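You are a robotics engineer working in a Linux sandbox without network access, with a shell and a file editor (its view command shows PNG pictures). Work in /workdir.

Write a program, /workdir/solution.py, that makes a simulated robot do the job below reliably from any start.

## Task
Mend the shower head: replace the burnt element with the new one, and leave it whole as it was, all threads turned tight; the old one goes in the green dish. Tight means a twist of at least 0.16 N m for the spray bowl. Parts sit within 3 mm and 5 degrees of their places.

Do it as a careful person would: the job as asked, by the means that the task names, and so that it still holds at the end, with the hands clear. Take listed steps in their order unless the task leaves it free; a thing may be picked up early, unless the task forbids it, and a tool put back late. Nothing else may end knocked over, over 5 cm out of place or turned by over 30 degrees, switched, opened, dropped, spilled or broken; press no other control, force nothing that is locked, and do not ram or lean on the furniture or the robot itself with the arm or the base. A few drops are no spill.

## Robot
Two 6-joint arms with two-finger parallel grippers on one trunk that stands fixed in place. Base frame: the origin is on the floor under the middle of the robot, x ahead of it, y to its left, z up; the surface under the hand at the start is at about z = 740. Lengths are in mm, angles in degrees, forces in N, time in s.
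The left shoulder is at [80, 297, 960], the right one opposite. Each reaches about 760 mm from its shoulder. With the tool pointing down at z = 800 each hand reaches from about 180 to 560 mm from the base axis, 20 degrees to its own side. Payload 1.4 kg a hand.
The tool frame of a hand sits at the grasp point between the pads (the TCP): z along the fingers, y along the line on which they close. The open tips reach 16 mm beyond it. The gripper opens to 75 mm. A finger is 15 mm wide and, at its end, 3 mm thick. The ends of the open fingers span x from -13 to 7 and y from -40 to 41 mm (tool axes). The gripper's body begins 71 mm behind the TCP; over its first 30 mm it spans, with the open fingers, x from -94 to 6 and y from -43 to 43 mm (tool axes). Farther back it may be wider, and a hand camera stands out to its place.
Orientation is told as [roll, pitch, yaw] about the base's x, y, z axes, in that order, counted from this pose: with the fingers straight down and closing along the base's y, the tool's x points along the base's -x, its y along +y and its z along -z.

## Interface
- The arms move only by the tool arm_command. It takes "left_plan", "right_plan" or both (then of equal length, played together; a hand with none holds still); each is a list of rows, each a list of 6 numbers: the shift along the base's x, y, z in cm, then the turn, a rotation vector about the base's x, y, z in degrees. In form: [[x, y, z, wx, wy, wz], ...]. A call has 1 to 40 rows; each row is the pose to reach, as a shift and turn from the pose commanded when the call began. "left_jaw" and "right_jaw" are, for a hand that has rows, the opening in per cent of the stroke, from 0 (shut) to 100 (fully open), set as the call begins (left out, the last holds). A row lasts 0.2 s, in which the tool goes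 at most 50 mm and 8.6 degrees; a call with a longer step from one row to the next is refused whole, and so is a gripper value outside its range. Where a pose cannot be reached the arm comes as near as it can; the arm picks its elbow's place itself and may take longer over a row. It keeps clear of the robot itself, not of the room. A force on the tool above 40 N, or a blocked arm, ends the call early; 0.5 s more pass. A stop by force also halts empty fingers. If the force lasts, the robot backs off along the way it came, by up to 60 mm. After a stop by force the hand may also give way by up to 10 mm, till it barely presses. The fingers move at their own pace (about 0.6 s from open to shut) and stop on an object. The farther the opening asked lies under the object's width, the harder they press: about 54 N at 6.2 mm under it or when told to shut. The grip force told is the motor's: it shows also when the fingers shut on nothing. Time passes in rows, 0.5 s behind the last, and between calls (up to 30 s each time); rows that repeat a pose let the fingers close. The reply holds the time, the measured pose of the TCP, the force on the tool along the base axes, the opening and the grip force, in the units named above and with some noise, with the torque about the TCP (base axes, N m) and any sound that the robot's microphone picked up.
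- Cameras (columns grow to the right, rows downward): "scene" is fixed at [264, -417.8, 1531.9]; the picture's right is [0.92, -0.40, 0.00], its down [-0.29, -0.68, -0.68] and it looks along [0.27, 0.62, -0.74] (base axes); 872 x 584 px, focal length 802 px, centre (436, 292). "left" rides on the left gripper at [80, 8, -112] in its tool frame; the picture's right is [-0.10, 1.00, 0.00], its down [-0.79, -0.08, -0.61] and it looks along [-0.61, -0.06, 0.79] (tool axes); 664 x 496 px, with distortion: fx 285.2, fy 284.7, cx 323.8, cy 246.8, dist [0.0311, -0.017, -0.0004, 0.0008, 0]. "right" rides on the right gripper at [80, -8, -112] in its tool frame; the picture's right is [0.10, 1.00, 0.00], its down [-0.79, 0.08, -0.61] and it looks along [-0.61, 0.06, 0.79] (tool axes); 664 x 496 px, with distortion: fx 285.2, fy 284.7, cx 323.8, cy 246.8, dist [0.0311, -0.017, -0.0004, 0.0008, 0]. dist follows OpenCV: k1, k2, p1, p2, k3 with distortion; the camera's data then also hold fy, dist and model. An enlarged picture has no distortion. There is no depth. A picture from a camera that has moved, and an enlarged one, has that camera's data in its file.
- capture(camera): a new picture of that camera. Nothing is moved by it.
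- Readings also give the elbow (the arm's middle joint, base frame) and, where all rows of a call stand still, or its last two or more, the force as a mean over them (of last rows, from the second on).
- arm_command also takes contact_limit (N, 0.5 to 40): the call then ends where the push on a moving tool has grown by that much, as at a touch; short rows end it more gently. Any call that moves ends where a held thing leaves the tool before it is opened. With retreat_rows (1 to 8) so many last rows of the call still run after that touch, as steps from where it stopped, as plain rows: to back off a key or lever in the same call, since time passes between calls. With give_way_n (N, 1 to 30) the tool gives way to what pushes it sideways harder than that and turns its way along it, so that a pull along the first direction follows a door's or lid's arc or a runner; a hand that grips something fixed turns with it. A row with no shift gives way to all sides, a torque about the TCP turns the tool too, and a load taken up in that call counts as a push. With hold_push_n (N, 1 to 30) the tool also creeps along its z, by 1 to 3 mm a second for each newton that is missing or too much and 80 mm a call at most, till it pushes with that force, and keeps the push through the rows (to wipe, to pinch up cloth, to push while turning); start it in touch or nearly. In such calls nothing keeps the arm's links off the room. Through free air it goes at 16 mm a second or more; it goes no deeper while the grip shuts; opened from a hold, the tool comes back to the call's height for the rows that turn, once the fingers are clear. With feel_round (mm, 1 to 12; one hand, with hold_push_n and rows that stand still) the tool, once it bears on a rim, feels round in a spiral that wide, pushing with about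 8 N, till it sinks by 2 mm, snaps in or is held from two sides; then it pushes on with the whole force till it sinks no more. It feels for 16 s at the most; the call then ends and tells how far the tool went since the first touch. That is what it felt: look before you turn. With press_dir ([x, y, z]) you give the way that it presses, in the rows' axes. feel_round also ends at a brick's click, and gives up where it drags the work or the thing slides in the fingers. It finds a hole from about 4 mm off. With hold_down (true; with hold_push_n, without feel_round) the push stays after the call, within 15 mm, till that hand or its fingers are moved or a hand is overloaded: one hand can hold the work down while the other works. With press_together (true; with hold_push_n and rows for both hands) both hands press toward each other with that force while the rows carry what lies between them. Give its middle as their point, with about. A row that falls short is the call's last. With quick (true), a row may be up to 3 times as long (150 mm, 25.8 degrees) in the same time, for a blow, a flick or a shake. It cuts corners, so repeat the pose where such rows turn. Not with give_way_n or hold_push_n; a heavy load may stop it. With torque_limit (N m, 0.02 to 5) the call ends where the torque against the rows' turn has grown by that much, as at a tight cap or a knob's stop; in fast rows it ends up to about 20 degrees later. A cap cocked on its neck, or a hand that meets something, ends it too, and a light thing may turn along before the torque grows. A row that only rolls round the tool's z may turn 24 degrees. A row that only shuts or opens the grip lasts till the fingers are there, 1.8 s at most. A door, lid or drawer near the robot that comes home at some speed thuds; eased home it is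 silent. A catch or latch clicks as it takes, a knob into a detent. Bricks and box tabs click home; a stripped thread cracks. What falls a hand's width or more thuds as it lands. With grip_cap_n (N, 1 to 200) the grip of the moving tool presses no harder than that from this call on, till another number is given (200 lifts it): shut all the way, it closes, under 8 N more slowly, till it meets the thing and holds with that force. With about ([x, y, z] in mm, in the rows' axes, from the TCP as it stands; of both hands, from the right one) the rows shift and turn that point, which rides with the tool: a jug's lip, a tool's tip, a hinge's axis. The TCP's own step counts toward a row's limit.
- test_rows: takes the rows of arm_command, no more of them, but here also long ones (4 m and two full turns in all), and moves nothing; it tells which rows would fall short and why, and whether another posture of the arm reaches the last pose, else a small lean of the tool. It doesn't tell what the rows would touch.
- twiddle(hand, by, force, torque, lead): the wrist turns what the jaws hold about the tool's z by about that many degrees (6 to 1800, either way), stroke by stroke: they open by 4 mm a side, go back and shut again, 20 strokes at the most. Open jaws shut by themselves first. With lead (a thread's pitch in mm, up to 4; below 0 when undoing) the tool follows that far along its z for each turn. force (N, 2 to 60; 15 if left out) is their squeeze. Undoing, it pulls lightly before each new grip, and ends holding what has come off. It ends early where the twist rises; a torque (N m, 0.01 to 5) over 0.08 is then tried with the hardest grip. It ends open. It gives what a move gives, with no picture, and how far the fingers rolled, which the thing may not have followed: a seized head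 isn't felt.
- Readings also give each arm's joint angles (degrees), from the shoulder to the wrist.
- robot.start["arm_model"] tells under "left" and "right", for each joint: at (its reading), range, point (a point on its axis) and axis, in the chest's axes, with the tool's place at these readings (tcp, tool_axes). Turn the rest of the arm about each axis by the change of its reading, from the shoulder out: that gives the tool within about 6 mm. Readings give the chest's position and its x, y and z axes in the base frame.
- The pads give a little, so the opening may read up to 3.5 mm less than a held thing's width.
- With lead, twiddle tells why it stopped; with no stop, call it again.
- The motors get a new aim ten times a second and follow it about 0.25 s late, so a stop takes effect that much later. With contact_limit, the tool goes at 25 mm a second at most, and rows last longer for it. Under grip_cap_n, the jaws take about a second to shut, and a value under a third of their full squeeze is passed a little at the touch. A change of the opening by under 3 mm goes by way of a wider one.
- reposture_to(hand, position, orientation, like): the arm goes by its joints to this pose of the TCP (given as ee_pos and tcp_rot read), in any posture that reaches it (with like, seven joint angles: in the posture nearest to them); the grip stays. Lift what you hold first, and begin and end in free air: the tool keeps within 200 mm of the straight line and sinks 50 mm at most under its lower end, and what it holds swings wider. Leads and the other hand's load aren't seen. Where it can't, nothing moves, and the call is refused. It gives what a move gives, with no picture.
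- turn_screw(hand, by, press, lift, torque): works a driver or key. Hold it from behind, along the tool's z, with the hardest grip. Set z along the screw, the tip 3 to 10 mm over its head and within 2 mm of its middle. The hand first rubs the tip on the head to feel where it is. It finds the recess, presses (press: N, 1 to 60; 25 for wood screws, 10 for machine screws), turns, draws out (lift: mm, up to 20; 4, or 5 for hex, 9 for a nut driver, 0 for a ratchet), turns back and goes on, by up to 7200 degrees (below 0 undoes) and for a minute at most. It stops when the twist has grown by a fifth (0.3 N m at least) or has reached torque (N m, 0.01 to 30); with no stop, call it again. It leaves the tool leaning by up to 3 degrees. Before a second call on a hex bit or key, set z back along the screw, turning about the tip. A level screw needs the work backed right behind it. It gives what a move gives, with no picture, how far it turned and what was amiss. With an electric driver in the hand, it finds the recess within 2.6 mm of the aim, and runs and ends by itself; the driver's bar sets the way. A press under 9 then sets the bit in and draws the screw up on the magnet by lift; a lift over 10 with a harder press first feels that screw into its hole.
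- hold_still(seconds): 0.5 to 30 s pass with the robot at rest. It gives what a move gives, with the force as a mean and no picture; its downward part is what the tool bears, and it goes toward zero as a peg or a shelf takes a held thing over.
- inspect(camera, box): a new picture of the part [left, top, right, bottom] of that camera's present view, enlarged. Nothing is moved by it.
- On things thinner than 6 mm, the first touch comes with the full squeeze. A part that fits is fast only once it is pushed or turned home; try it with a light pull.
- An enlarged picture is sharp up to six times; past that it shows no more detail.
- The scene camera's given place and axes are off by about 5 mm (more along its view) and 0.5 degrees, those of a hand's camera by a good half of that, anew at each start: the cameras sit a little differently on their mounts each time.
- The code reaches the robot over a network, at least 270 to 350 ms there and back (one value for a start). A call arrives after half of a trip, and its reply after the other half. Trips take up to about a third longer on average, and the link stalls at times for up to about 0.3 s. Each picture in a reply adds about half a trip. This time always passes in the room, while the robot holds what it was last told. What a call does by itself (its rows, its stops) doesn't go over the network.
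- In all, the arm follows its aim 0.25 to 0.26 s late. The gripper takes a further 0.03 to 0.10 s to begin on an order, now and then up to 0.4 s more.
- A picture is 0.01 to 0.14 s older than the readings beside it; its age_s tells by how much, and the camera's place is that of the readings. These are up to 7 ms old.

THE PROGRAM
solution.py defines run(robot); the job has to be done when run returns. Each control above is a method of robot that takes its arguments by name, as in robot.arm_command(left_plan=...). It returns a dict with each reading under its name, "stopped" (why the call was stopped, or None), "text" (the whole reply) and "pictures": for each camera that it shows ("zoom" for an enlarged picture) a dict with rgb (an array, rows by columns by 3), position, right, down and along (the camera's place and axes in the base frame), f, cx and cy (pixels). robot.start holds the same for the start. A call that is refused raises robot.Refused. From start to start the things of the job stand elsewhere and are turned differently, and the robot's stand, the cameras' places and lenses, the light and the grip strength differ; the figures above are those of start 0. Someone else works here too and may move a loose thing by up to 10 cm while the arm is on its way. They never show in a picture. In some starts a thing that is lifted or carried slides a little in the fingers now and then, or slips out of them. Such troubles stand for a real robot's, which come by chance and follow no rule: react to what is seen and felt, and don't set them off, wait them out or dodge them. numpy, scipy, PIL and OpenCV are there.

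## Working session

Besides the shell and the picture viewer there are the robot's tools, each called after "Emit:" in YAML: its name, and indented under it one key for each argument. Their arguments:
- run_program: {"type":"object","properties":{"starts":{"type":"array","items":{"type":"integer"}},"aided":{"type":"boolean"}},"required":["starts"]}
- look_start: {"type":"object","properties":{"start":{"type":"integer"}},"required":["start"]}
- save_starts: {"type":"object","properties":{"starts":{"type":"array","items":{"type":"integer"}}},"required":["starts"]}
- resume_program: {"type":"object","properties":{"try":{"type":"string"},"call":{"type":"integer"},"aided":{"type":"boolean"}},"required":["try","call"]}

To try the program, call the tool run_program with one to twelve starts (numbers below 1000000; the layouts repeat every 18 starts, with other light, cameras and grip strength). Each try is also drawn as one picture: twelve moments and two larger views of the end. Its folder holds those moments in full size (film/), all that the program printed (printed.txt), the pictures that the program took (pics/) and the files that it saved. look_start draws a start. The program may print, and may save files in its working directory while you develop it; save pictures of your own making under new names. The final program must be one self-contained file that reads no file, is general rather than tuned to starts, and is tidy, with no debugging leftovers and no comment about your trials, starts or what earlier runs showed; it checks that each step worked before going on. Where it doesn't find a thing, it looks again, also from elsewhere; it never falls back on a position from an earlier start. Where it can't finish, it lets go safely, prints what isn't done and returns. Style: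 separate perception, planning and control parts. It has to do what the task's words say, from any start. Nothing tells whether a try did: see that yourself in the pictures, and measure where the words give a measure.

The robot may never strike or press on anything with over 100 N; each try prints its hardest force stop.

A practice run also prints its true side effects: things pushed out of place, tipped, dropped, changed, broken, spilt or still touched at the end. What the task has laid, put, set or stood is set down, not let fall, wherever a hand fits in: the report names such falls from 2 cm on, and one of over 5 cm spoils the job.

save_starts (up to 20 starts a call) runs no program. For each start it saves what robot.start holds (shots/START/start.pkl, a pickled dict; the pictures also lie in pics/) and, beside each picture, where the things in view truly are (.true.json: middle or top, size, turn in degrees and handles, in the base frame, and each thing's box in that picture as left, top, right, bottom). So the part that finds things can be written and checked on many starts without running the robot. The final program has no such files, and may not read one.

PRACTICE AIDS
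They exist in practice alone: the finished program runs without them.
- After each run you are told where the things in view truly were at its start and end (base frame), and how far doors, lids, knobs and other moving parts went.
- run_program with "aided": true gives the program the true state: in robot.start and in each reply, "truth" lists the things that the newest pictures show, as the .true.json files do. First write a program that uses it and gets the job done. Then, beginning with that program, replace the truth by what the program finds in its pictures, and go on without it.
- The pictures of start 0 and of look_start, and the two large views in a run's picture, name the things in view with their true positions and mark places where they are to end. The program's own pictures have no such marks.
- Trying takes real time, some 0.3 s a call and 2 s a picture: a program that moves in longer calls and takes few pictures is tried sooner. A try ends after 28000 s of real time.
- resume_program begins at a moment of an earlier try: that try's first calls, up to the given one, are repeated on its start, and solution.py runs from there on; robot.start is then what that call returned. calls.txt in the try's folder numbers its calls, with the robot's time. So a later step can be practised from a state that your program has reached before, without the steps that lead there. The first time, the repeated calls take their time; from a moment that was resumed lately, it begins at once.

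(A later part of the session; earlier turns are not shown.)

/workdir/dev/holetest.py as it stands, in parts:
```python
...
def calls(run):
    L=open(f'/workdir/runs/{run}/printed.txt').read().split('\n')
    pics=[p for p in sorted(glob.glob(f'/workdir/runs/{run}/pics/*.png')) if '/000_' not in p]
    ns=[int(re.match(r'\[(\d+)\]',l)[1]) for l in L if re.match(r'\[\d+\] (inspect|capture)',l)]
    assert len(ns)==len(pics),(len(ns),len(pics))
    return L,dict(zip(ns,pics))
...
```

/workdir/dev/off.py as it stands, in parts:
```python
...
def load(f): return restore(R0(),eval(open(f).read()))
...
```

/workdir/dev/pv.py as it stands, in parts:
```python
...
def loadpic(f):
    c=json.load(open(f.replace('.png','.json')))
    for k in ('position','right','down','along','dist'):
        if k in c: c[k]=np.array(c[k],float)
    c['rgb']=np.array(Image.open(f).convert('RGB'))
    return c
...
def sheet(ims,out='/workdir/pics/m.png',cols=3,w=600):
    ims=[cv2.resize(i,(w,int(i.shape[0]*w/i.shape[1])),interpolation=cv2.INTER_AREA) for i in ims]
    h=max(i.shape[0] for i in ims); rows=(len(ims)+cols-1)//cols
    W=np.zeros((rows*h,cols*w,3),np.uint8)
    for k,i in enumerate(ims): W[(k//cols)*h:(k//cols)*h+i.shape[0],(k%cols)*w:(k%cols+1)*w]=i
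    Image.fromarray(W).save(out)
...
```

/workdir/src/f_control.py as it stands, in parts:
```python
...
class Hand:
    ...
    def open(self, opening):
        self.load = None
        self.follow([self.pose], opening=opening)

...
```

View /workdir/pics/m.png

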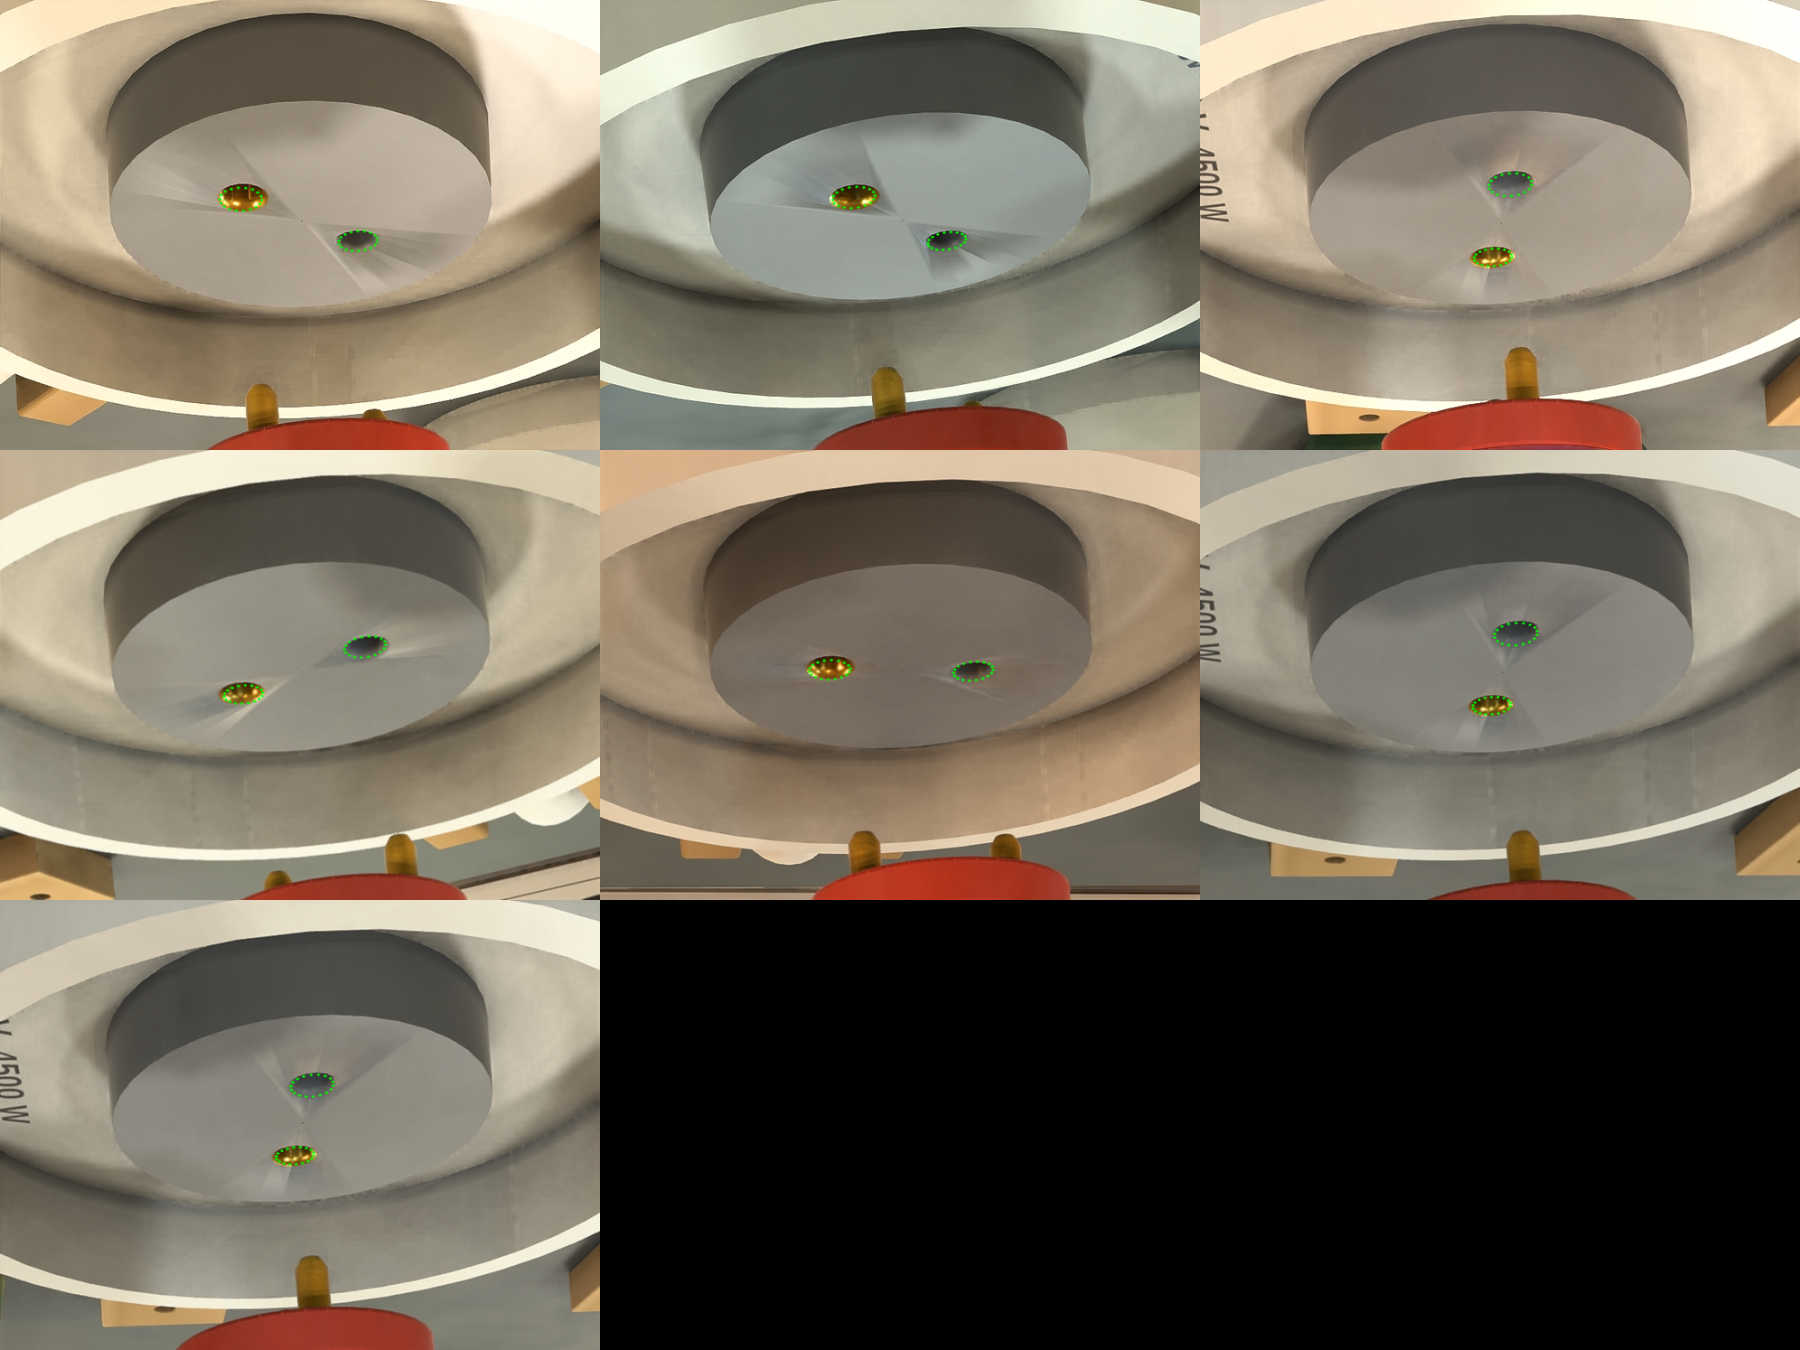

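```bash
cd /workdir; for r in 031_start18 032_start20 032_start27 032_start30 032_start32 032_start34; do echo $r; grep -A8 "heard: snap" runs/$r/printed.txt | grep TRUE | head -1 | cut -c1-200;  grep "TRUE \[('burnt" runs/$r/printed.txt | head -1 | cut -c1-200; done; cat shots/0/pics/000_scene.true.json | python -c "
import json,sys
d=json.load(sys.stdin)
for k,v in d.items():
    if k=='things':
        for o in v: print(o)
    else: print(k,v)"
```

```text
031_start18
      TRUE [('new element', [526.0, 190.0, 808.0], 92.0, 1), ('shower housing', [557.0, 190.0, 774.0], -90.0, 0)]
      TRUE [('burnt element', [527.0, 190.0, 808.0], -90.0, 0)]
032_start20
      TRUE [('new element', [525.0, 239.0, 808.0], -88.0, 1), ('shower housing', [557.0, 240.0, 775.0], -89.0, 0)]
      TRUE [('burnt element', [526.0, 240.0, 808.0], -90.0, 0)]
032_start27
      TRUE [('new element', [476.0, 139.0, 808.0], 89.0, 0), ('shower housing', [507.0, 140.0, 774.0], -90.0, 0)]
      TRUE [('burnt element', [476.0, 140.0, 808.0], -90.0, 0)]
032_start30
      TRUE [('new element', [475.0, 189.0, 808.0], -89.0, 1), ('shower housing', [506.0, 190.0, 775.0], -89.0, 1)]
      TRUE [('burnt element', [476.0, 190.0, 808.0], -90.0, 0)]
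032_start32
      TRUE [('new element', [527.0, 40.0, 808.0], 89.0, 0), ('shower housing', [558.0, 40.0, 774.0], -90.0, 0)]
      TRUE [('burnt element', [526.0, 40.0, 808.0], -90.0, 0)]
032_start34
      TRUE [('new element', [475.0, 239.0, 808.0], 93.0, 1), ('shower housing', [506.0, 239.0, 774.0], -89.0, 0)]
      TRUE [('burnt element', [476.0, 240.0, 808.0], -90.0, 0)]
time_s 0.0
{'name': 'new element', 'centre': [519.0, 87.0, 776.0], 'size': [32.0, 32.0, 49.0], 'yaw': 66.0, 'tilt': 0, 'foot_top_z': [752.0, 801.0], 'box': [453, 352, 481, 395]}
{'name': 'spray bowl', 'centre': [525.0, 190.0, 824.0], 'size': [112.0, 112.0, 72.0], 'yaw': -90.0, 'tilt': 0, 'foot_top_z': [788.0, 860.0], 'box': [391, 250, 482, 343]}
{'name': 'scrap dish', 'top': [504.0, -55.0, 756.0], 'size': [104.0, 104.0], 'yaw': 143.0}
{'name': 'green dish', 'centre': [504.0, -55.0, 763.0], 'size': [110.0, 110.0, 22.0], 'yaw': 143.0, 'tilt': 0, 'foot_top_z': [752.0, 774.0], 'box': [452, 431, 567, 543]}
{'name': 'shower housing', 'centre': [556.0, 190.0, 774.0], 'size': [104.0, 167.0, 45.0], 'yaw': -90.0, 'tilt': 0, 'foot_top_z': [752.0, 797.0], 'box': [395, 283, 521, 354]}
{'name': 'shower work board', 'centre': [585.0, 190.0, 761.0], 'size': [720.0, 340.0, 42.0], 'yaw': -90.0, 'tilt': 0, 'foot_top_z': [740.0, 782.0], 'box': [342, 130, 766, 584]}
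```

```bash
cd /workdir; awk '/##### refit_chamber/,/##### refit_bowl/' runs/032_start20/printed.txt | cut -c1-260 | head -70
```

```text
##### refit_chamber t=585.9 undone=900
    best_grasp ('left', 'chamber', (Grasp(yaw=np.float64(20.594187750875523), lean=np.float64(30.0), hold=None), np.float64(11.32455532033676)))
[230] t=589.4 arm_ left 10 [-34.7 230.5   2.2 -17.7  18.5 -40.7] {'left_jaw': 100.0} -> p=[486.3, 461.7, 866.2] r=[-3.2, -31.1, 24.1] F=[-2.9, -0.8, 0.9] Tz=0.01 w=74.8 g=0.0 
[231] inspect {'camera': 'left', 'box': [159, 13, 469, 244]}
      fit CHAMBER p=[488.4 465.6 760.3] d=[ 0.   4.6 -1.9] tilt=[ 0.2 -3.  57.2] yaw=27.3 share=0.86 n=188
[232] t=593.4 arm_ left 10 [ -0.8  -2.5 -30.9   4.3  -0.9  -1.8] {'left_jaw': 100.0} -> p=[483.7, 453.8, 833.4] r=[0.2, -32.2, 20.1] F=[0.2, 1.0, 1.6] Tz=0.01 w=74.8 g=0.0 
[233] inspect {'camera': 'left', 'box': [225, 100, 425, 249]}
      fit CHAMBER p=[489.2 459.2 760.5] d=[ 0.4 -0.8  0.2] tilt=[ 0.3 -0.  57.3] yaw=27.3 share=0.83 n=281
[234] t=597.1 arm_ left 9 [ 2.5  4.1  1.8  1.2 -0.5  0.4] {'left_jaw': 100.0} -> p=[484.8, 458.7, 835.6] r=[1.3, -33.2, 19.7] F=[-0.2, -0.8, 1.0] Tz=0.02 w=74.8 g=0.1 
[235] inspect {'camera': 'left', 'box': [213, 93, 415, 244]}
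      fit CHAMBER p=[489.  460.4 761. ] d=[-0.6  1.2  0.5] tilt=[ 0.  -0.  57.3] yaw=27.3 share=0.85 n=290
[236] t=600.8 arm_ left 8 [  0.6   0.6 -21.9  -0.1   0.1   0.3]  -> p=[485.4, 458.9, 812.7] r=[1.7, -33.4, 19.6] F=[-1.4, 0.5, 1.1] Tz=-0.02 w=74.8 g=0.0 
[237] inspect {'camera': 'left', 'box': [211, 123, 425, 284]}
      fit CHAMBER p=[489.6 459.6 760.9] d=[ 0.6 -0.8 -0.1] tilt=[-0.7 -0.2 57.3] yaw=27.3 share=0.77 n=263
[238] t=604.1 arm_ left 2 [0. 0. 0. 0. 0. 0.] {'grip_cap_n': 30.0, 'left_jaw': 0.0} -> p=[486.8, 458.8, 812.5] r=[1.6, -33.5, 19.6] F=[0.2, 0.3, 1.1] Tz=-0.02 w=53.2 g=26.3 
      TRUE [('heating chamber', [491.0, 454.0, 780.0], -61.0, 0)]
    take ('chamber', 900, None)
[239] t=608.6 arm_ left 18 [  33.  -224.5   91.    -0.     0.   -28. ]  -> p=[522.6, 254.0, 904.6] r=[7.2, -33.8, -9.5] F=[-0.5, 5.8, 2.1] Tz=0.01 w=52.8 g=31.1 ['heard: pop']
[240] inspect {'camera': 'left', 'box': [209, 121, 426, 283]}
      fit CHAMBER p=[525.8 256.5 850.8] d=[-0.7  0.8 -2.8] tilt=[-0.9 -3.2 57.2] yaw=1.1 share=0.41 n=100
[241] inspect {'camera': 'left', 'box': [115, 0, 428, 233]}
      fit HOUSING p=[524.1 227.5 763.2] d=[ 2.1 -6.3  5.3] tilt=[-0.3  1.2 57.3] yaw=2.4 share=0.74 n=331
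      TRUE [('heating chamber', [526.0, 262.0, 856.0], -87.0, 6), ('shower housing', [556.0, 239.0, 776.0], -89.0, 2)]
    see_in_housing ('chamber', array([ 3.2, 27.1, 88.2]), array([-0.8, -4.4]), -1.3, None)
[242] t=614.0 arm_ left 12 [ -1.4 -22.3   3.9  -4.3   0.6  -0. ]  -> p=[516.2, 215.7, 907.5] r=[-2.7, -32.7, -6.1] F=[-2.6, 0.3, 0.5] Tz=0.01 w=52.8 g=31.3 
[243] inspect {'camera': 'left', 'box': [210, 117, 426, 278]}
      fit CHAMBER p=[517.6 212.  852.7] d=[ 0.7 -0.1 -0.6] tilt=[ 2.1  3.8 57.1] yaw=-0.5 share=0.38 n=97
[244] inspect {'camera': 'left', 'box': [180, 94, 456, 300]}
      fit CHAMBER p=[517.  211.2 839. ] d=[  0.1  -1.  -14.3] tilt=[ 1.4  3.6 57.2] yaw=-0.5 share=0.81 n=187
[245] inspect {'camera': 'left', 'box': [235, 7, 460, 176]}
      fit HOUSING p=[524.6 232.6 760. ] d=[ 1.2  2.1 -2.7] tilt=[-0.1  1.3 57.3] yaw=2.4 share=0.80 n=404
      TRUE [('heating chamber', [518.0, 217.0, 858.0], -89.0, 3), ('shower housing', [556.0, 239.0, 774.0], -89.0, 0)]
    see_in_housing ('chamber', array([ -8.4, -22.9,  78.5]), array([1.6, 2.2]), -2.8, None)
[246] t=620.8 arm_ left 14 [ 5.7 20.4 13.5  2.3 -1.5  0. ]  -> p=[521.7, 233.1, 921.4] r=[-1.1, -34.0, -6.7] F=[-1.1, -0.8, 1.1] Tz=0.02 w=52.8 g=32.0 
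[247] inspect {'camera': 'left', 'box': [213, 98, 421, 253]}
      fit CHAMBER p=[524.  231.8 852.6] d=[ 0.2  0.  -0. ] tilt=[-0.1  1.2 57.3] yaw=-0.3 share=0.91 n=273
[248] inspect {'camera': 'left', 'box': [209, 0, 430, 166]}
      fit HOUSING p=[524.2 240.6 760.7] d=[-0.   4.7  0.3] tilt=[-0.1 -0.3 57.3] yaw=2.4 share=0.73 n=336
      TRUE [('heating chamber', [524.0, 231.0, 872.0], -89.0, 2), ('shower housing', [556.0, 239.0, 774.0], -89.0, 0)]
    see_in_housing ('chamber', array([-0.5, -8.3, 92. ]), array([-0. ,  1.5]), -2.7, None)
[249] t=625.5 arm_ left 9 [0.3 8.3 0.1 0.  0.  0. ]  -> p=[522.2, 242.7, 921.3] r=[-0.7, -34.2, -6.6] F=[-0.7, 0.3, 1.6] Tz=0.0 w=52.8 g=31.6 
[250] inspect {'camera': 'left', 'box': [213, 98, 421, 253]}
      fit CHAMBER p=[524.8 241.  852.5] d=[-0.1  0.   0.1] tilt=[-0.3  1.1 57.3] yaw=0.1 share=0.89 n=269
[251] inspect {'camera': 'left', 'box': [200, 0, 422, 166]}
      fit HOUSING p=[524.1 239.4 760.8] d=[ 0.  -0.3  0.2] tilt=[ 0.  -0.  57.3] yaw=2.4 share=0.71 n=332
      TRUE [('heating chamber', [525.0, 241.0, 872.0], -89.0, 1), ('shower housing', [556.0, 239.0, 774.0], -89.0, 0)]
    see_in_housing ('chamber', array([ 0.7,  1.6, 91.8]), array([-0.3,  1.2]), -2.3, None)
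[252] inspect {'camera': 'left', 'box': [213, 98, 421, 253]}
      fit CHAMBER p=[524.7 241.  852.2] d=[-0.  0.  0.] tilt=[-0.3  1.1 57.3] yaw=0.1 share=0.89 n=268
[253] inspect {'camera': 'left', 'box': [200, 0, 421, 166]}
      fit HOUSING p=[524.2 239.3 760.9] d=[0.  0.  0.1] tilt=[-0.  -0.  57.3] yaw=2.4 share=0.71 n=333
      TRUE [('heating chamber', [525.0, 241.0, 871.0], -89.0, 1), ('shower housing', [556.0, 239.0, 774.0], -89.0, 0)]
    see_in_housing ('chamber', array([ 0.5,  1.7, 91.4]), array([-0.2,  1.2]), -2.3, None)
[254] t=633.6 arm_ left 13 [ -0.4  -1.7 -48.3   0.    0.    0. ]  -> p=[551.8, 237.5, 895.3] r=[-0.7, -42.3, -6.5] F=[-0.1, 1.0, 9.9] Tz=-0.01 w=52.8 g=31.9 
[255] inspect {'camera': 'left', 'box': [213, 98, 421, 253]}
      fit CHAMBER p=[552.8 236.6 825. ] d=[-11.4   1.6  -2.6] tilt=[-3.1  0.5 57.2] yaw=0.2 share=0.41 n=128
[256] inspect {'camera': 'left', 'box': [150, 0, 456, 228]}
      fit HOUSING p=[518.3 237.  759.7] d=[-5.9 -2.3 -1.2] tilt=[ 0.8  0.  57.3] yaw=2.4 share=0.69 n=148
      TRUE [('heating chamber', [558.0, 239.0, 848.0], -89.0, 6), ('shower housing', [556.0, 239.0, 774.0], -89.0, 0)]
    see_in_housing ('chamber', array([33.6, -1.9, 65.8]), array([-3.9,  0.6]), -2.2, None)
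[257] t=639.1 arm_ left 12 [-28.8  -0.  -22.7   0.5   3.9   0. ]  -> p=[533.4, 242.8, 873.7] r=[1.3, -40.5, -6.8] F=[4.1, 2.1, 7.6] Tz=0.03 w=52.5 g=29.8 
[258] inspect {'camera': 'left', 'box': [205, 82, 424, 246]}
      fit CHAMBER p=[532.3 244.5 801.5] d=[-1.   0.1 -1.9] tilt=[-0.3 -1.4 57.3] yaw=1.0 share=0.32 n=103
[259] inspect {'camera': 'left', 'box': [175, 59, 454, 268]}
      fit CHAMBER p=[531.3 245.3 801.7] d=[-1.8  0.1 -1.3] tilt=[ 1.2 -1.6 57.3] yaw=1.1 share=0.30 n=83
Trouble: the chamber can't be made out in the fingers
[260] t=642.9 arm_ left 2 [0. 0. 0. 0. 0. 0.] {'left_jaw': 100.0} -> p=[499.2, 241.3, 851.6] r=[-0.1, -31.6, -7.1] F=[1.5, -0.2, 0.4] Tz=0.0 w=74.5 g=0.0 
[261] t=644.4 arm_ left 3 [ 0.  0. 30.  0.  0.  0.]  -> p=[497.0, 242.4, 877.9] r=[-0.2, -30.8, -7.0] F=[-0.3, -0.5, -1.8] Tz=-0.01 w=74.6 g=0.0 
[262] t=649.0 arm_ left 18 [-332.   257.6   82.1  -12.    24.5   65.9] {'left_jaw': 100.0} -> p=[163.6, 500.7, 961.5] r=[0.0, -5.0, 60.3] F=[1.1, 1.4, 1.0] Tz=0.05 w=74.6 g=0.2 
    best_grasp ('left', 'chamber', (Grasp(yaw=np.float64(-6.597104637014854), lean=np.float64(30.0), hold=None), np.float64(11.32455532033676)))
```

```bash
cd /workdir; cat > /tmp/a.py <<'EOF'
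exec(open('/workdir/dev/holetest.py').read().split("if __name__")[0])
ims=[]
for run in ('032_start20','032_start27','032_start30','032_start32','032_start34','031_start18'):
    L,P=calls(run)
    i=[k for k,l in enumerate(L) if 'heard: snap' in l][0]
    ns=[int(re.match(r'\[(\d+)\]',l)[1]) for l in L[i:i+30] if re.match(r'\[\d+\] inspect',l)]
    ims.append(loadpic(P[ns[2]])['rgb'])
sheet(ims,cols=3,w=640)
EOF
python /tmp/a.py
```

```text
(no output)
```

View /workdir/pics/m.png

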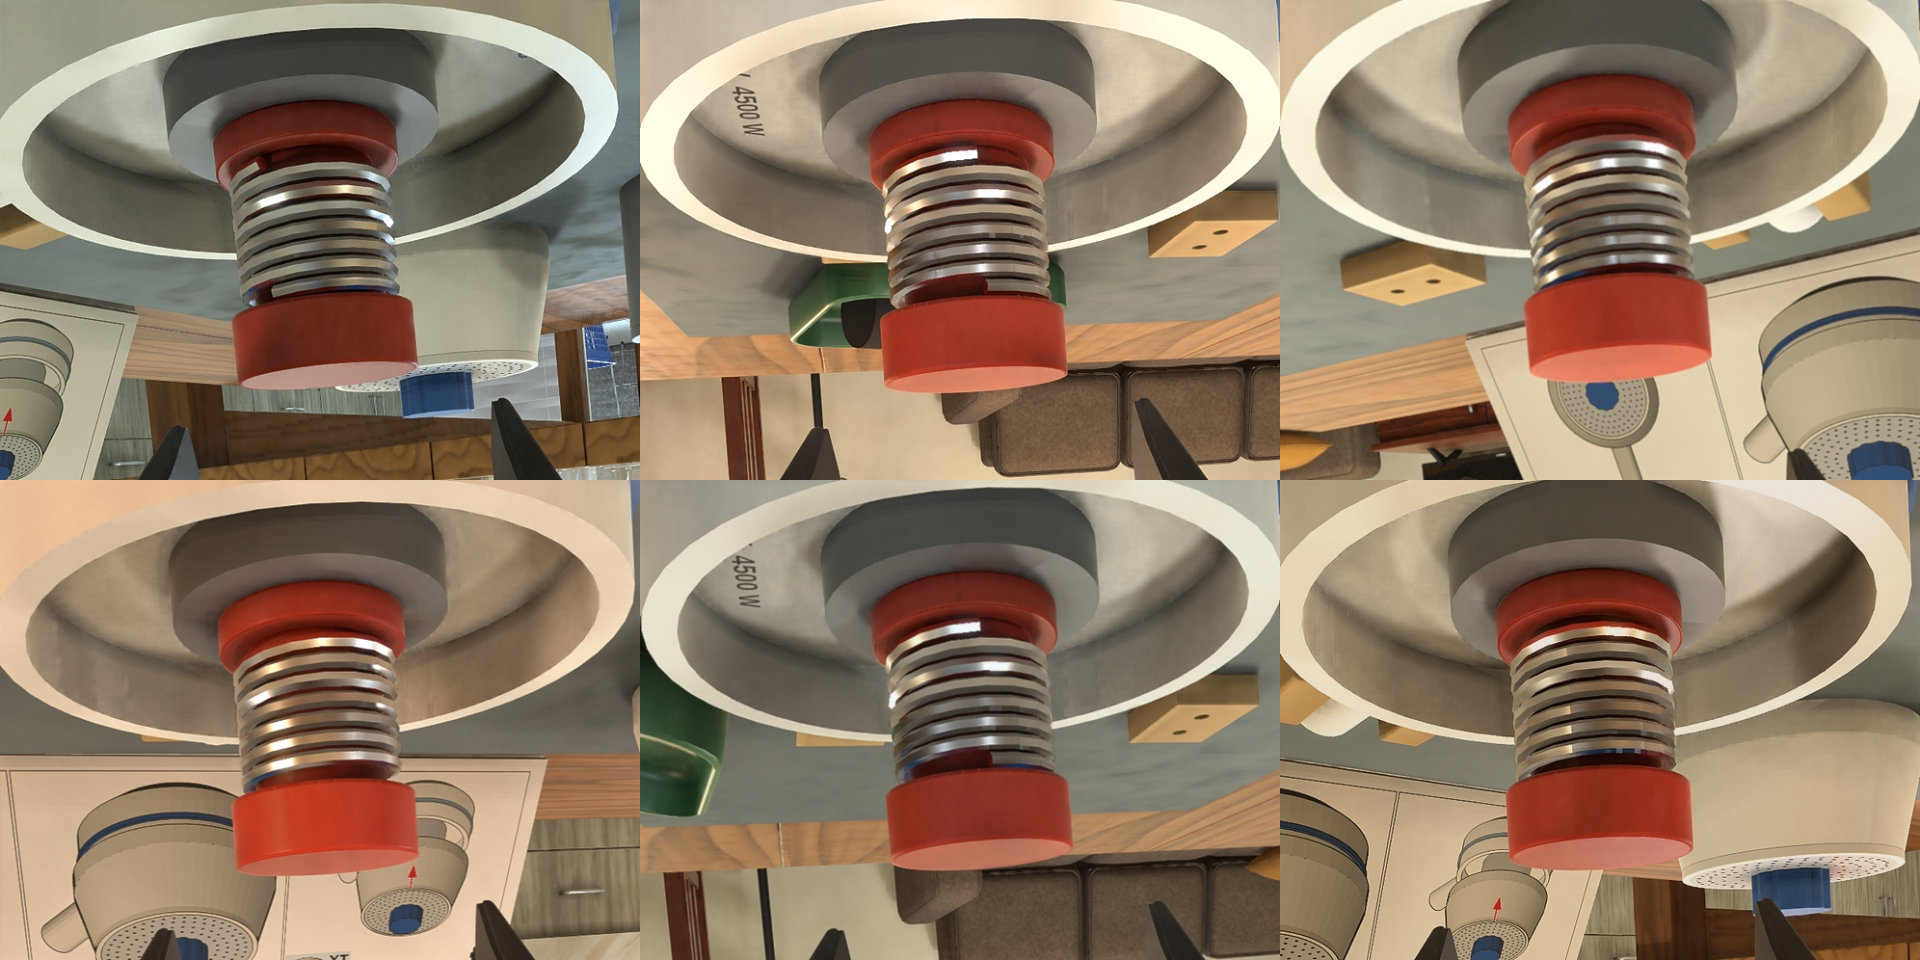

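```bash
cd /workdir; cat > /tmp/a.py <<'EOF'
exec(open('/workdir/dev/holetest.py').read().split("if __name__")[0])
L,P=calls('032_start20')
sheet([loadpic(P[n])['rgb'] for n in (241,245,248,253,256,259)],cols=3,w=640)
EOF
python /tmp/a.py; cat runs/*/printed.txt | grep -o "heard: [^']*" | sort | uniq -c; python dev/rev.py 032
```

```text
     11 heard: pop
      8 heard: snap
      1 heard: thud, thud
032_start20 prepare@0 remove_bowl@10 remove_chamber@98 discard_burnt@116 <pop@133> insert_new@182 <snap@222> refit_chamber@229 <pop@239> 
    !259 Trouble: the chamber can't be made out in the fingers 
    !264 Trouble: the chamber isn't where it was 
    !291 Trouble: the chamber isn't where it was 
    !332 Trouble: the chamber isn't to be seen 
    !370 Trouble: the chamber isn't to be seen free_hands@370 withdraw@370 
    !370 Not done: putting back the chamber, screwing the spray bowl on tight.
    min: BOWL=0.63@4 resting ELEMENT=0.0@162 shape=0.37@12 dots=0.7@15 HOUSING_SIDE=0.5@88 CHAMBER=0.1@291 HOUSING=0.69@256 ELEMENT=0.81@184 pins=0.55@209 holes=0.94@210 resting CHAMBER=0.19@319
032_start27 prepare@0 remove_bowl@10 remove_chamber@106 discard_burnt@124 <pop@139> insert_new@151 <snap@176> refit_chamber@183 refit_bowl@212 withdraw@327
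    min: BOWL=0.42@15 resting ELEMENT=0.52@149 shape=0.58@215 dots=0.86@261 HOUSING_SIDE=0.49@243 CHAMBER=0.75@118 HOUSING=0.8@129 ELEMENT=0.88@133 pins=0.72@168 holes=0.88@169
032_start30 prepare@0 remove_bowl@10 remove_chamber@94 discard_burnt@112 <pop@127> insert_new@139 <snap@181> refit_chamber@188 refit_bowl@219 withdraw@325
    min: BOWL=0.64@29 resting ELEMENT=0.47@137 shape=0.52@222 dots=0.62@253 HOUSING_SIDE=0.49@84 CHAMBER=0.74@192 HOUSING=0.78@117 ELEMENT=0.82@176 pins=0.47@171 holes=0.92@172
032_start32 prepare@0 remove_bowl@10 remove_chamber@106 discard_burnt@124 <pop@140> insert_new@155 <snap@177> refit_chamber@184 refit_bowl@215 withdraw@334
    min: BOWL=0.66@246 resting ELEMENT=0.32@150 shape=0.6@217 dots=0.27@228 HOUSING_SIDE=0.41@240 CHAMBER=0.82@112 HOUSING=0.79@128 ELEMENT=0.82@132 pins=0.66@170 holes=0.9@171
032_start34 prepare@0 remove_bowl@10 remove_chamber@94 discard_burnt@110 <pop@127> insert_new@139 
    !169 Trouble: the new element didn't click in <snap@189> refit_chamber@196 refit_bowl@227 withdraw@343
    min: BOWL=0.72@255 resting ELEMENT=0.69@7 shape=0.54@230 dots=0.58@244 HOUSING_SIDE=0.45@262 CHAMBER=0.74@104 HOUSING=0.82@115 ELEMENT=0.85@141 pins=0.56@146 holes=0.91@155
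032_start41 prepare@0 remove_bowl@10 
    !13 Trouble: the right camera can't make out the housing 
    !17 Trouble: the right camera can't make out the housing 
    !21 Trouble: the right camera can't make out the housing 
    !25 Trouble: the right camera can't make out the housing 
    !29 Trouble: the right camera can't make out the housing free_hands@29 withdraw@30 
    !30 Not done: taking off the spray bowl, taking out the chamber, putting the burnt element in the dish, plugging i
    min: BOWL=0.72@4 resting ELEMENT=0.85@7 shape=0.17@17
```

View /workdir/pics/m.png

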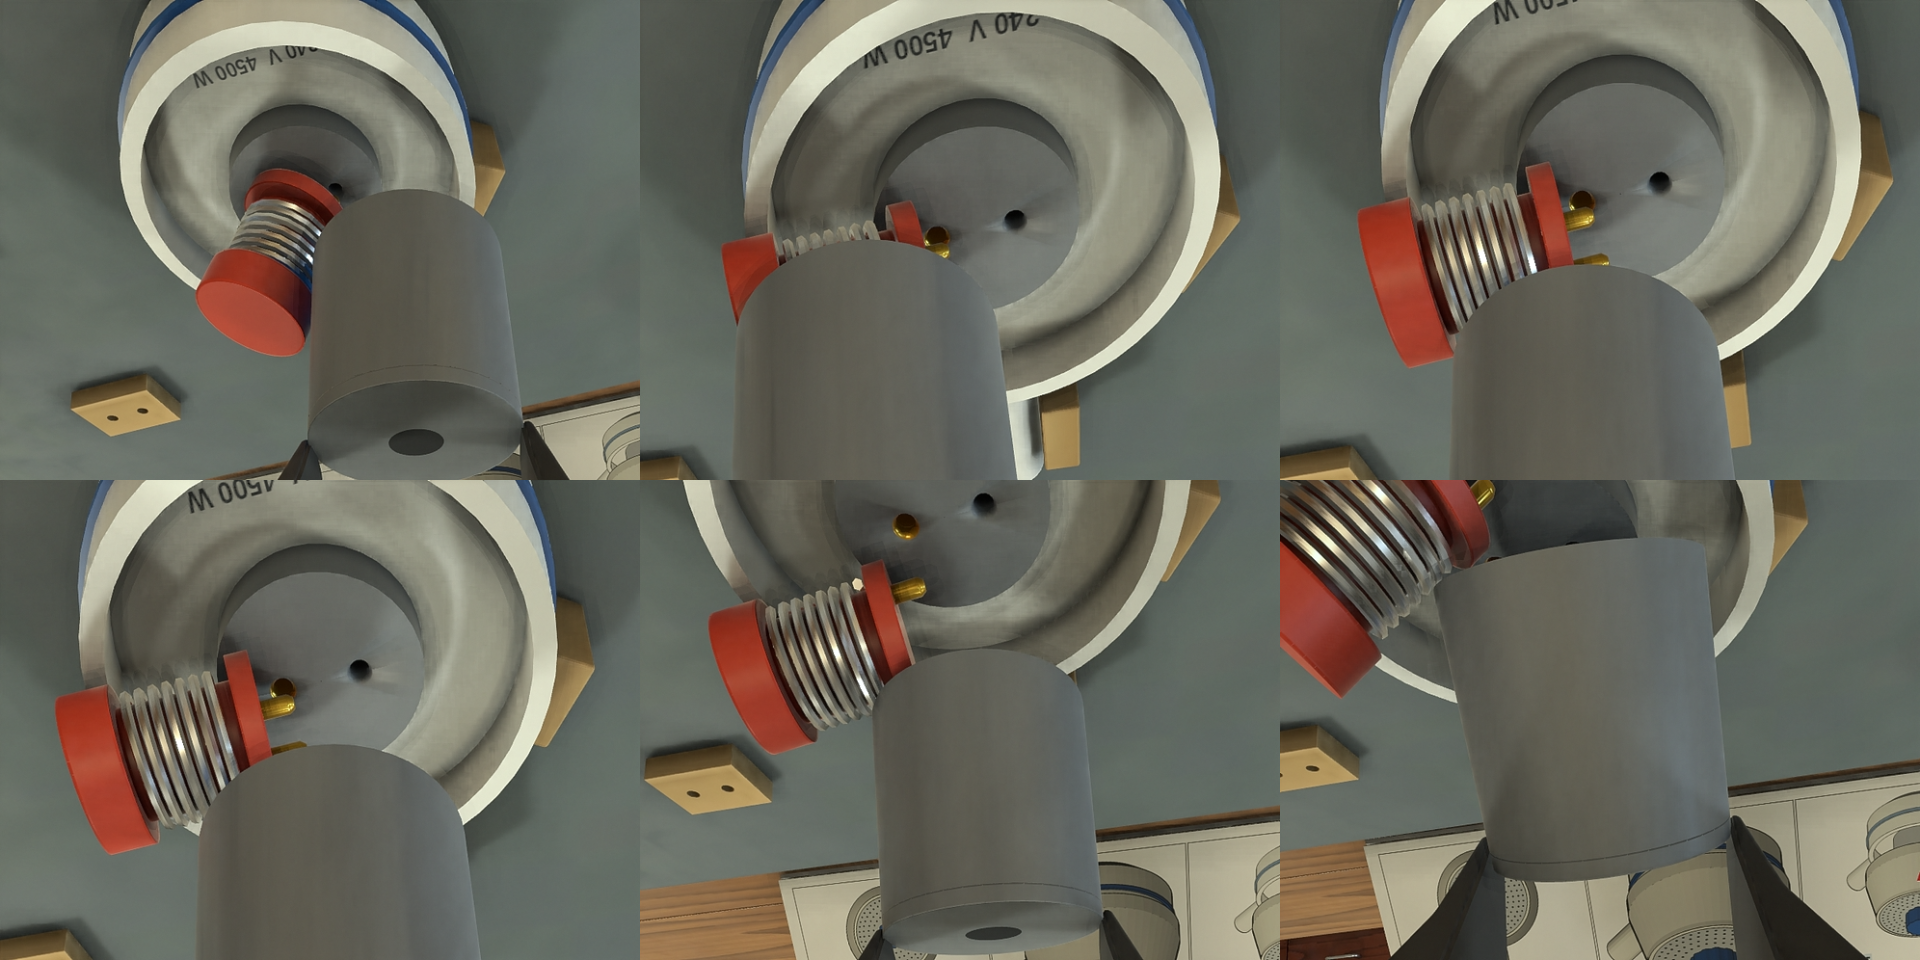

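```bash
cd /workdir; cp -r src /tmp/src_032b; cat > solution.py <<'EOF'
def run(robot):
    def show(r):
        print({k: r[k] for k in ('time','left_ee_pos','left_tcp_rot','left_wrist_force')}, [l for l in r['text'].split('\n') if not l.startswith(("left joints","right joints",'left_','right_','time','chest'))])
    show(robot.start)
    show(robot.arm_command(left_plan=[[0]*6]*5, hold_push_n=6.0, press_dir=[0,0,-1], feel_round=3.0))
    r=robot.capture(camera='left'); print([(o['name'],o.get('centre'),o.get('yaw'),o.get('tilt')) for o in (r['truth']['things'] if isinstance(r['truth'],dict) else r['truth'])])
EOF
sed -n 165,170p runs/032_start34/calls.txt | cut -c1-200
```

```text
165 412.7 s inspect
166 413.7 s inspect
167 417.5 s arm_command
168 420.3 s arm_command
169 422.3 s arm_command
170 423.7 s arm_command
```

Emit:
resume_program:
  try: "032_start34"
  call: 167
  aided: true

```text
start 34: the program ran to its end; ended at 430 s after 2 calls; force stops 0; side effects: shower element is still touched; picture: runs/033_start34/film.png
truly, at the start (base frame, mm): new element middle [498.0, 121.0, 776.0], turned 136.0 degrees; spray bowl middle [475.0, 240.0, 824.0], turned -90.0 degrees; scrap dish top [372.0, 105.0, 756.0], turned -10.0 degrees; green dish middle [372.0, 105.0, 763.0], turned -10.0 degrees; shower housing middle [507.0, 240.0, 774.0], turned -90.0 degrees; shower work board middle [535.0, 240.0, 761.0], turned -90.0 degrees
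truly, at the end (base frame, mm): heating chamber middle [464.0, 455.0, 780.0], turned -59.0 degrees; new element middle [475.0, 241.0, 808.0], turned 88.0 degrees; spray bowl middle [606.0, 451.0, 788.0], turned 112.0 degrees; burnt element middle [340.0, 106.0, 773.0], turned -100.0 degrees; scrap dish top [371.0, 105.0, 757.0], turned -10.0 degrees; shower housing middle [507.0, 240.0, 775.0], turned -91.0 degrees; shower work board middle [535.0, 240.0, 761.0], turned -90.0 degrees; green dish middle [369.0, 105.0, 764.0], turned -10.0 degrees; shower leaflet middle [822.0, 226.0, 873.0], turned -88.0 degrees
{'time': 412.0, 'left_ee_pos': [475.4, 244.1, 832.5], 'left_tcp_rot': [8.4, -55.3, -85.8], 'left_wrist_force': [-0.8, 0.5, 5.8]} ['heard: snap']
{'time': 429.1, 'left_ee_pos': [475.1, 244.3, 830.8], 'left_tcp_rot': [10.2, -58.3, -90.4], 'left_wrist_force': [-2.7, -0.6, 5.5]} ['the left tool went since the first touch: [0.4, 0.1, -0.5]']
[('new element', [475.0, 240.0, 808.0], 88.0, 1), ('spray bowl', [606.0, 451.0, 788.0], 112.0, 0), ('burnt element', [340.0, 106.0, 773.0], -100.0, 73), ('scrap dish', None, -10.0, None), ('shower housing', [507.0, 240.0, 775.0], -91.0, 1), ('shower work board', [535.0, 240.0, 761.0], -90.0, 0), ('green dish', [369.0, 105.0, 764.0], -10.0, 12), ('shower leaflet', [822.0, 226.0, 873.0], -88.0, 0)]
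```

View /workdir/runs/033_start34/film.png

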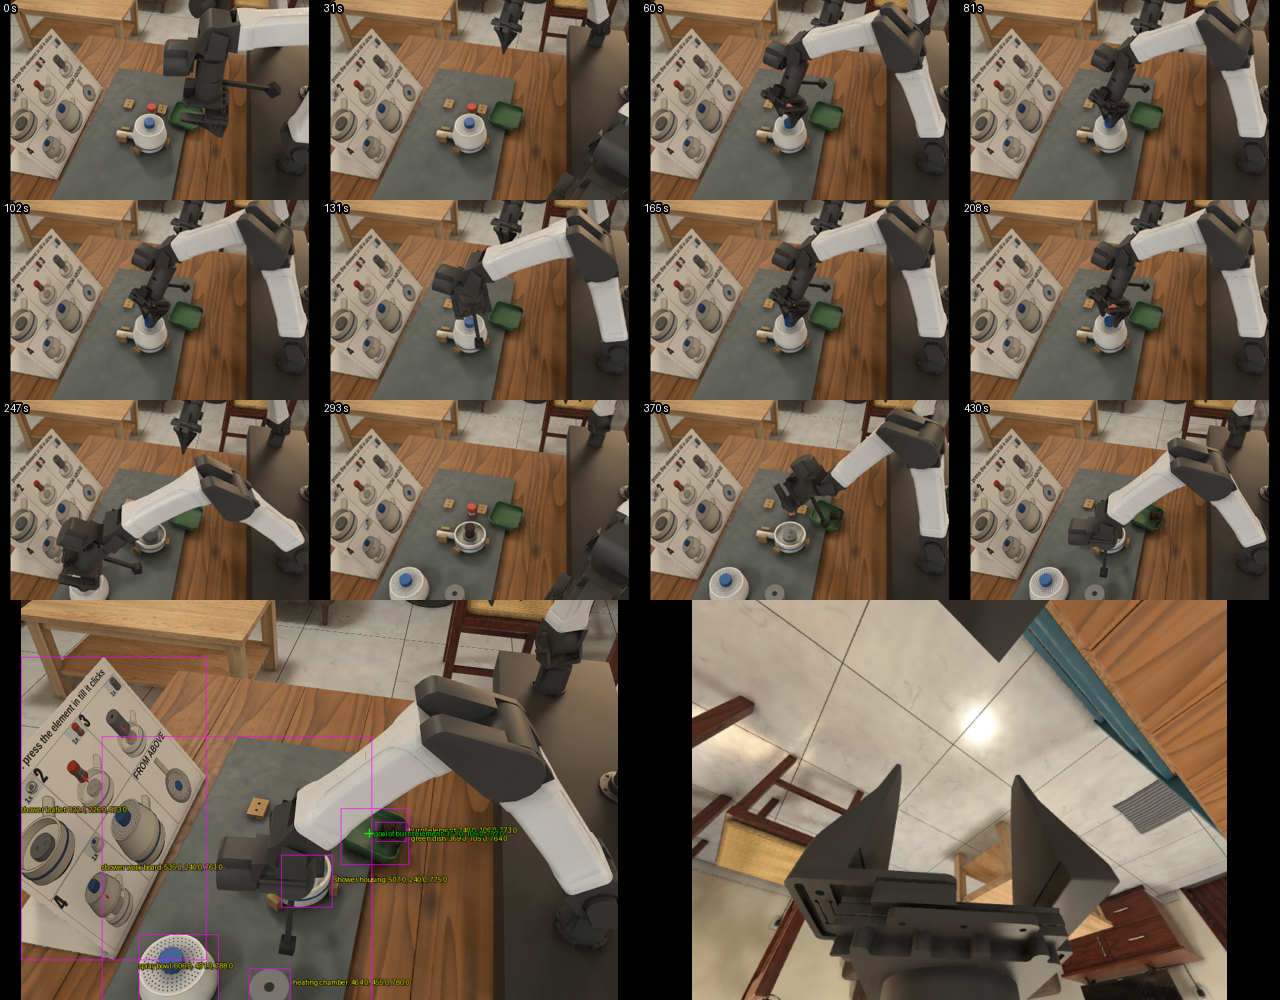

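```bash
cd /workdir; ls runs/033_start34/film runs/033_start34/pics | tail -30; for r in 031_start18 032_start20 032_start27 032_start30 032_start32 032_start34; do echo $r; grep -o "('green dish[^)]*)" runs/$r/printed.txt | uniq | tr '\n' ' '; echo; grep -o "('burnt element[^)]*)" runs/$r/printed.txt | tail -1; done
```

```text
runs/033_start34/film:
00_0s.png
01_31s.png
02_60s.png
03_81s.png
04_102s.png
05_131s.png
06_165s.png
07_208s.png
08_247s.png
09_293s.png
10_370s.png
11_430s.png

runs/033_start34/pics:
206_left.json
206_left.png
031_start18
('green dish', [504.0, -55.0, 763.0], 143.0, 0) ('green dish', [504.0, -56.0, 763.0], 143.0, 0) 
('burnt element', 900, None)
032_start20
('green dish', [525.0, -25.0, 763.0], -90.0, 0) 
('burnt element', array([504.1, -29.5, 768. ])
032_start27
('green dish', [493.0, -102.0, 763.0], -16.0, 0) 
('burnt element', 900, None)
032_start30
('green dish', [475.0, -75.0, 763.0], -90.0, 0) 
('burnt element', [456.0, -51.0, 772.0], -117.0, 90)
032_start32
('green dish', [525.0, -225.0, 763.0], -90.0, 0) 
('burnt element', array([ 549.9, -250.4,  768. ])
032_start34
('green dish', [372.0, 105.0, 763.0], -10.0, 0) 
('burnt element', 900, None)
```

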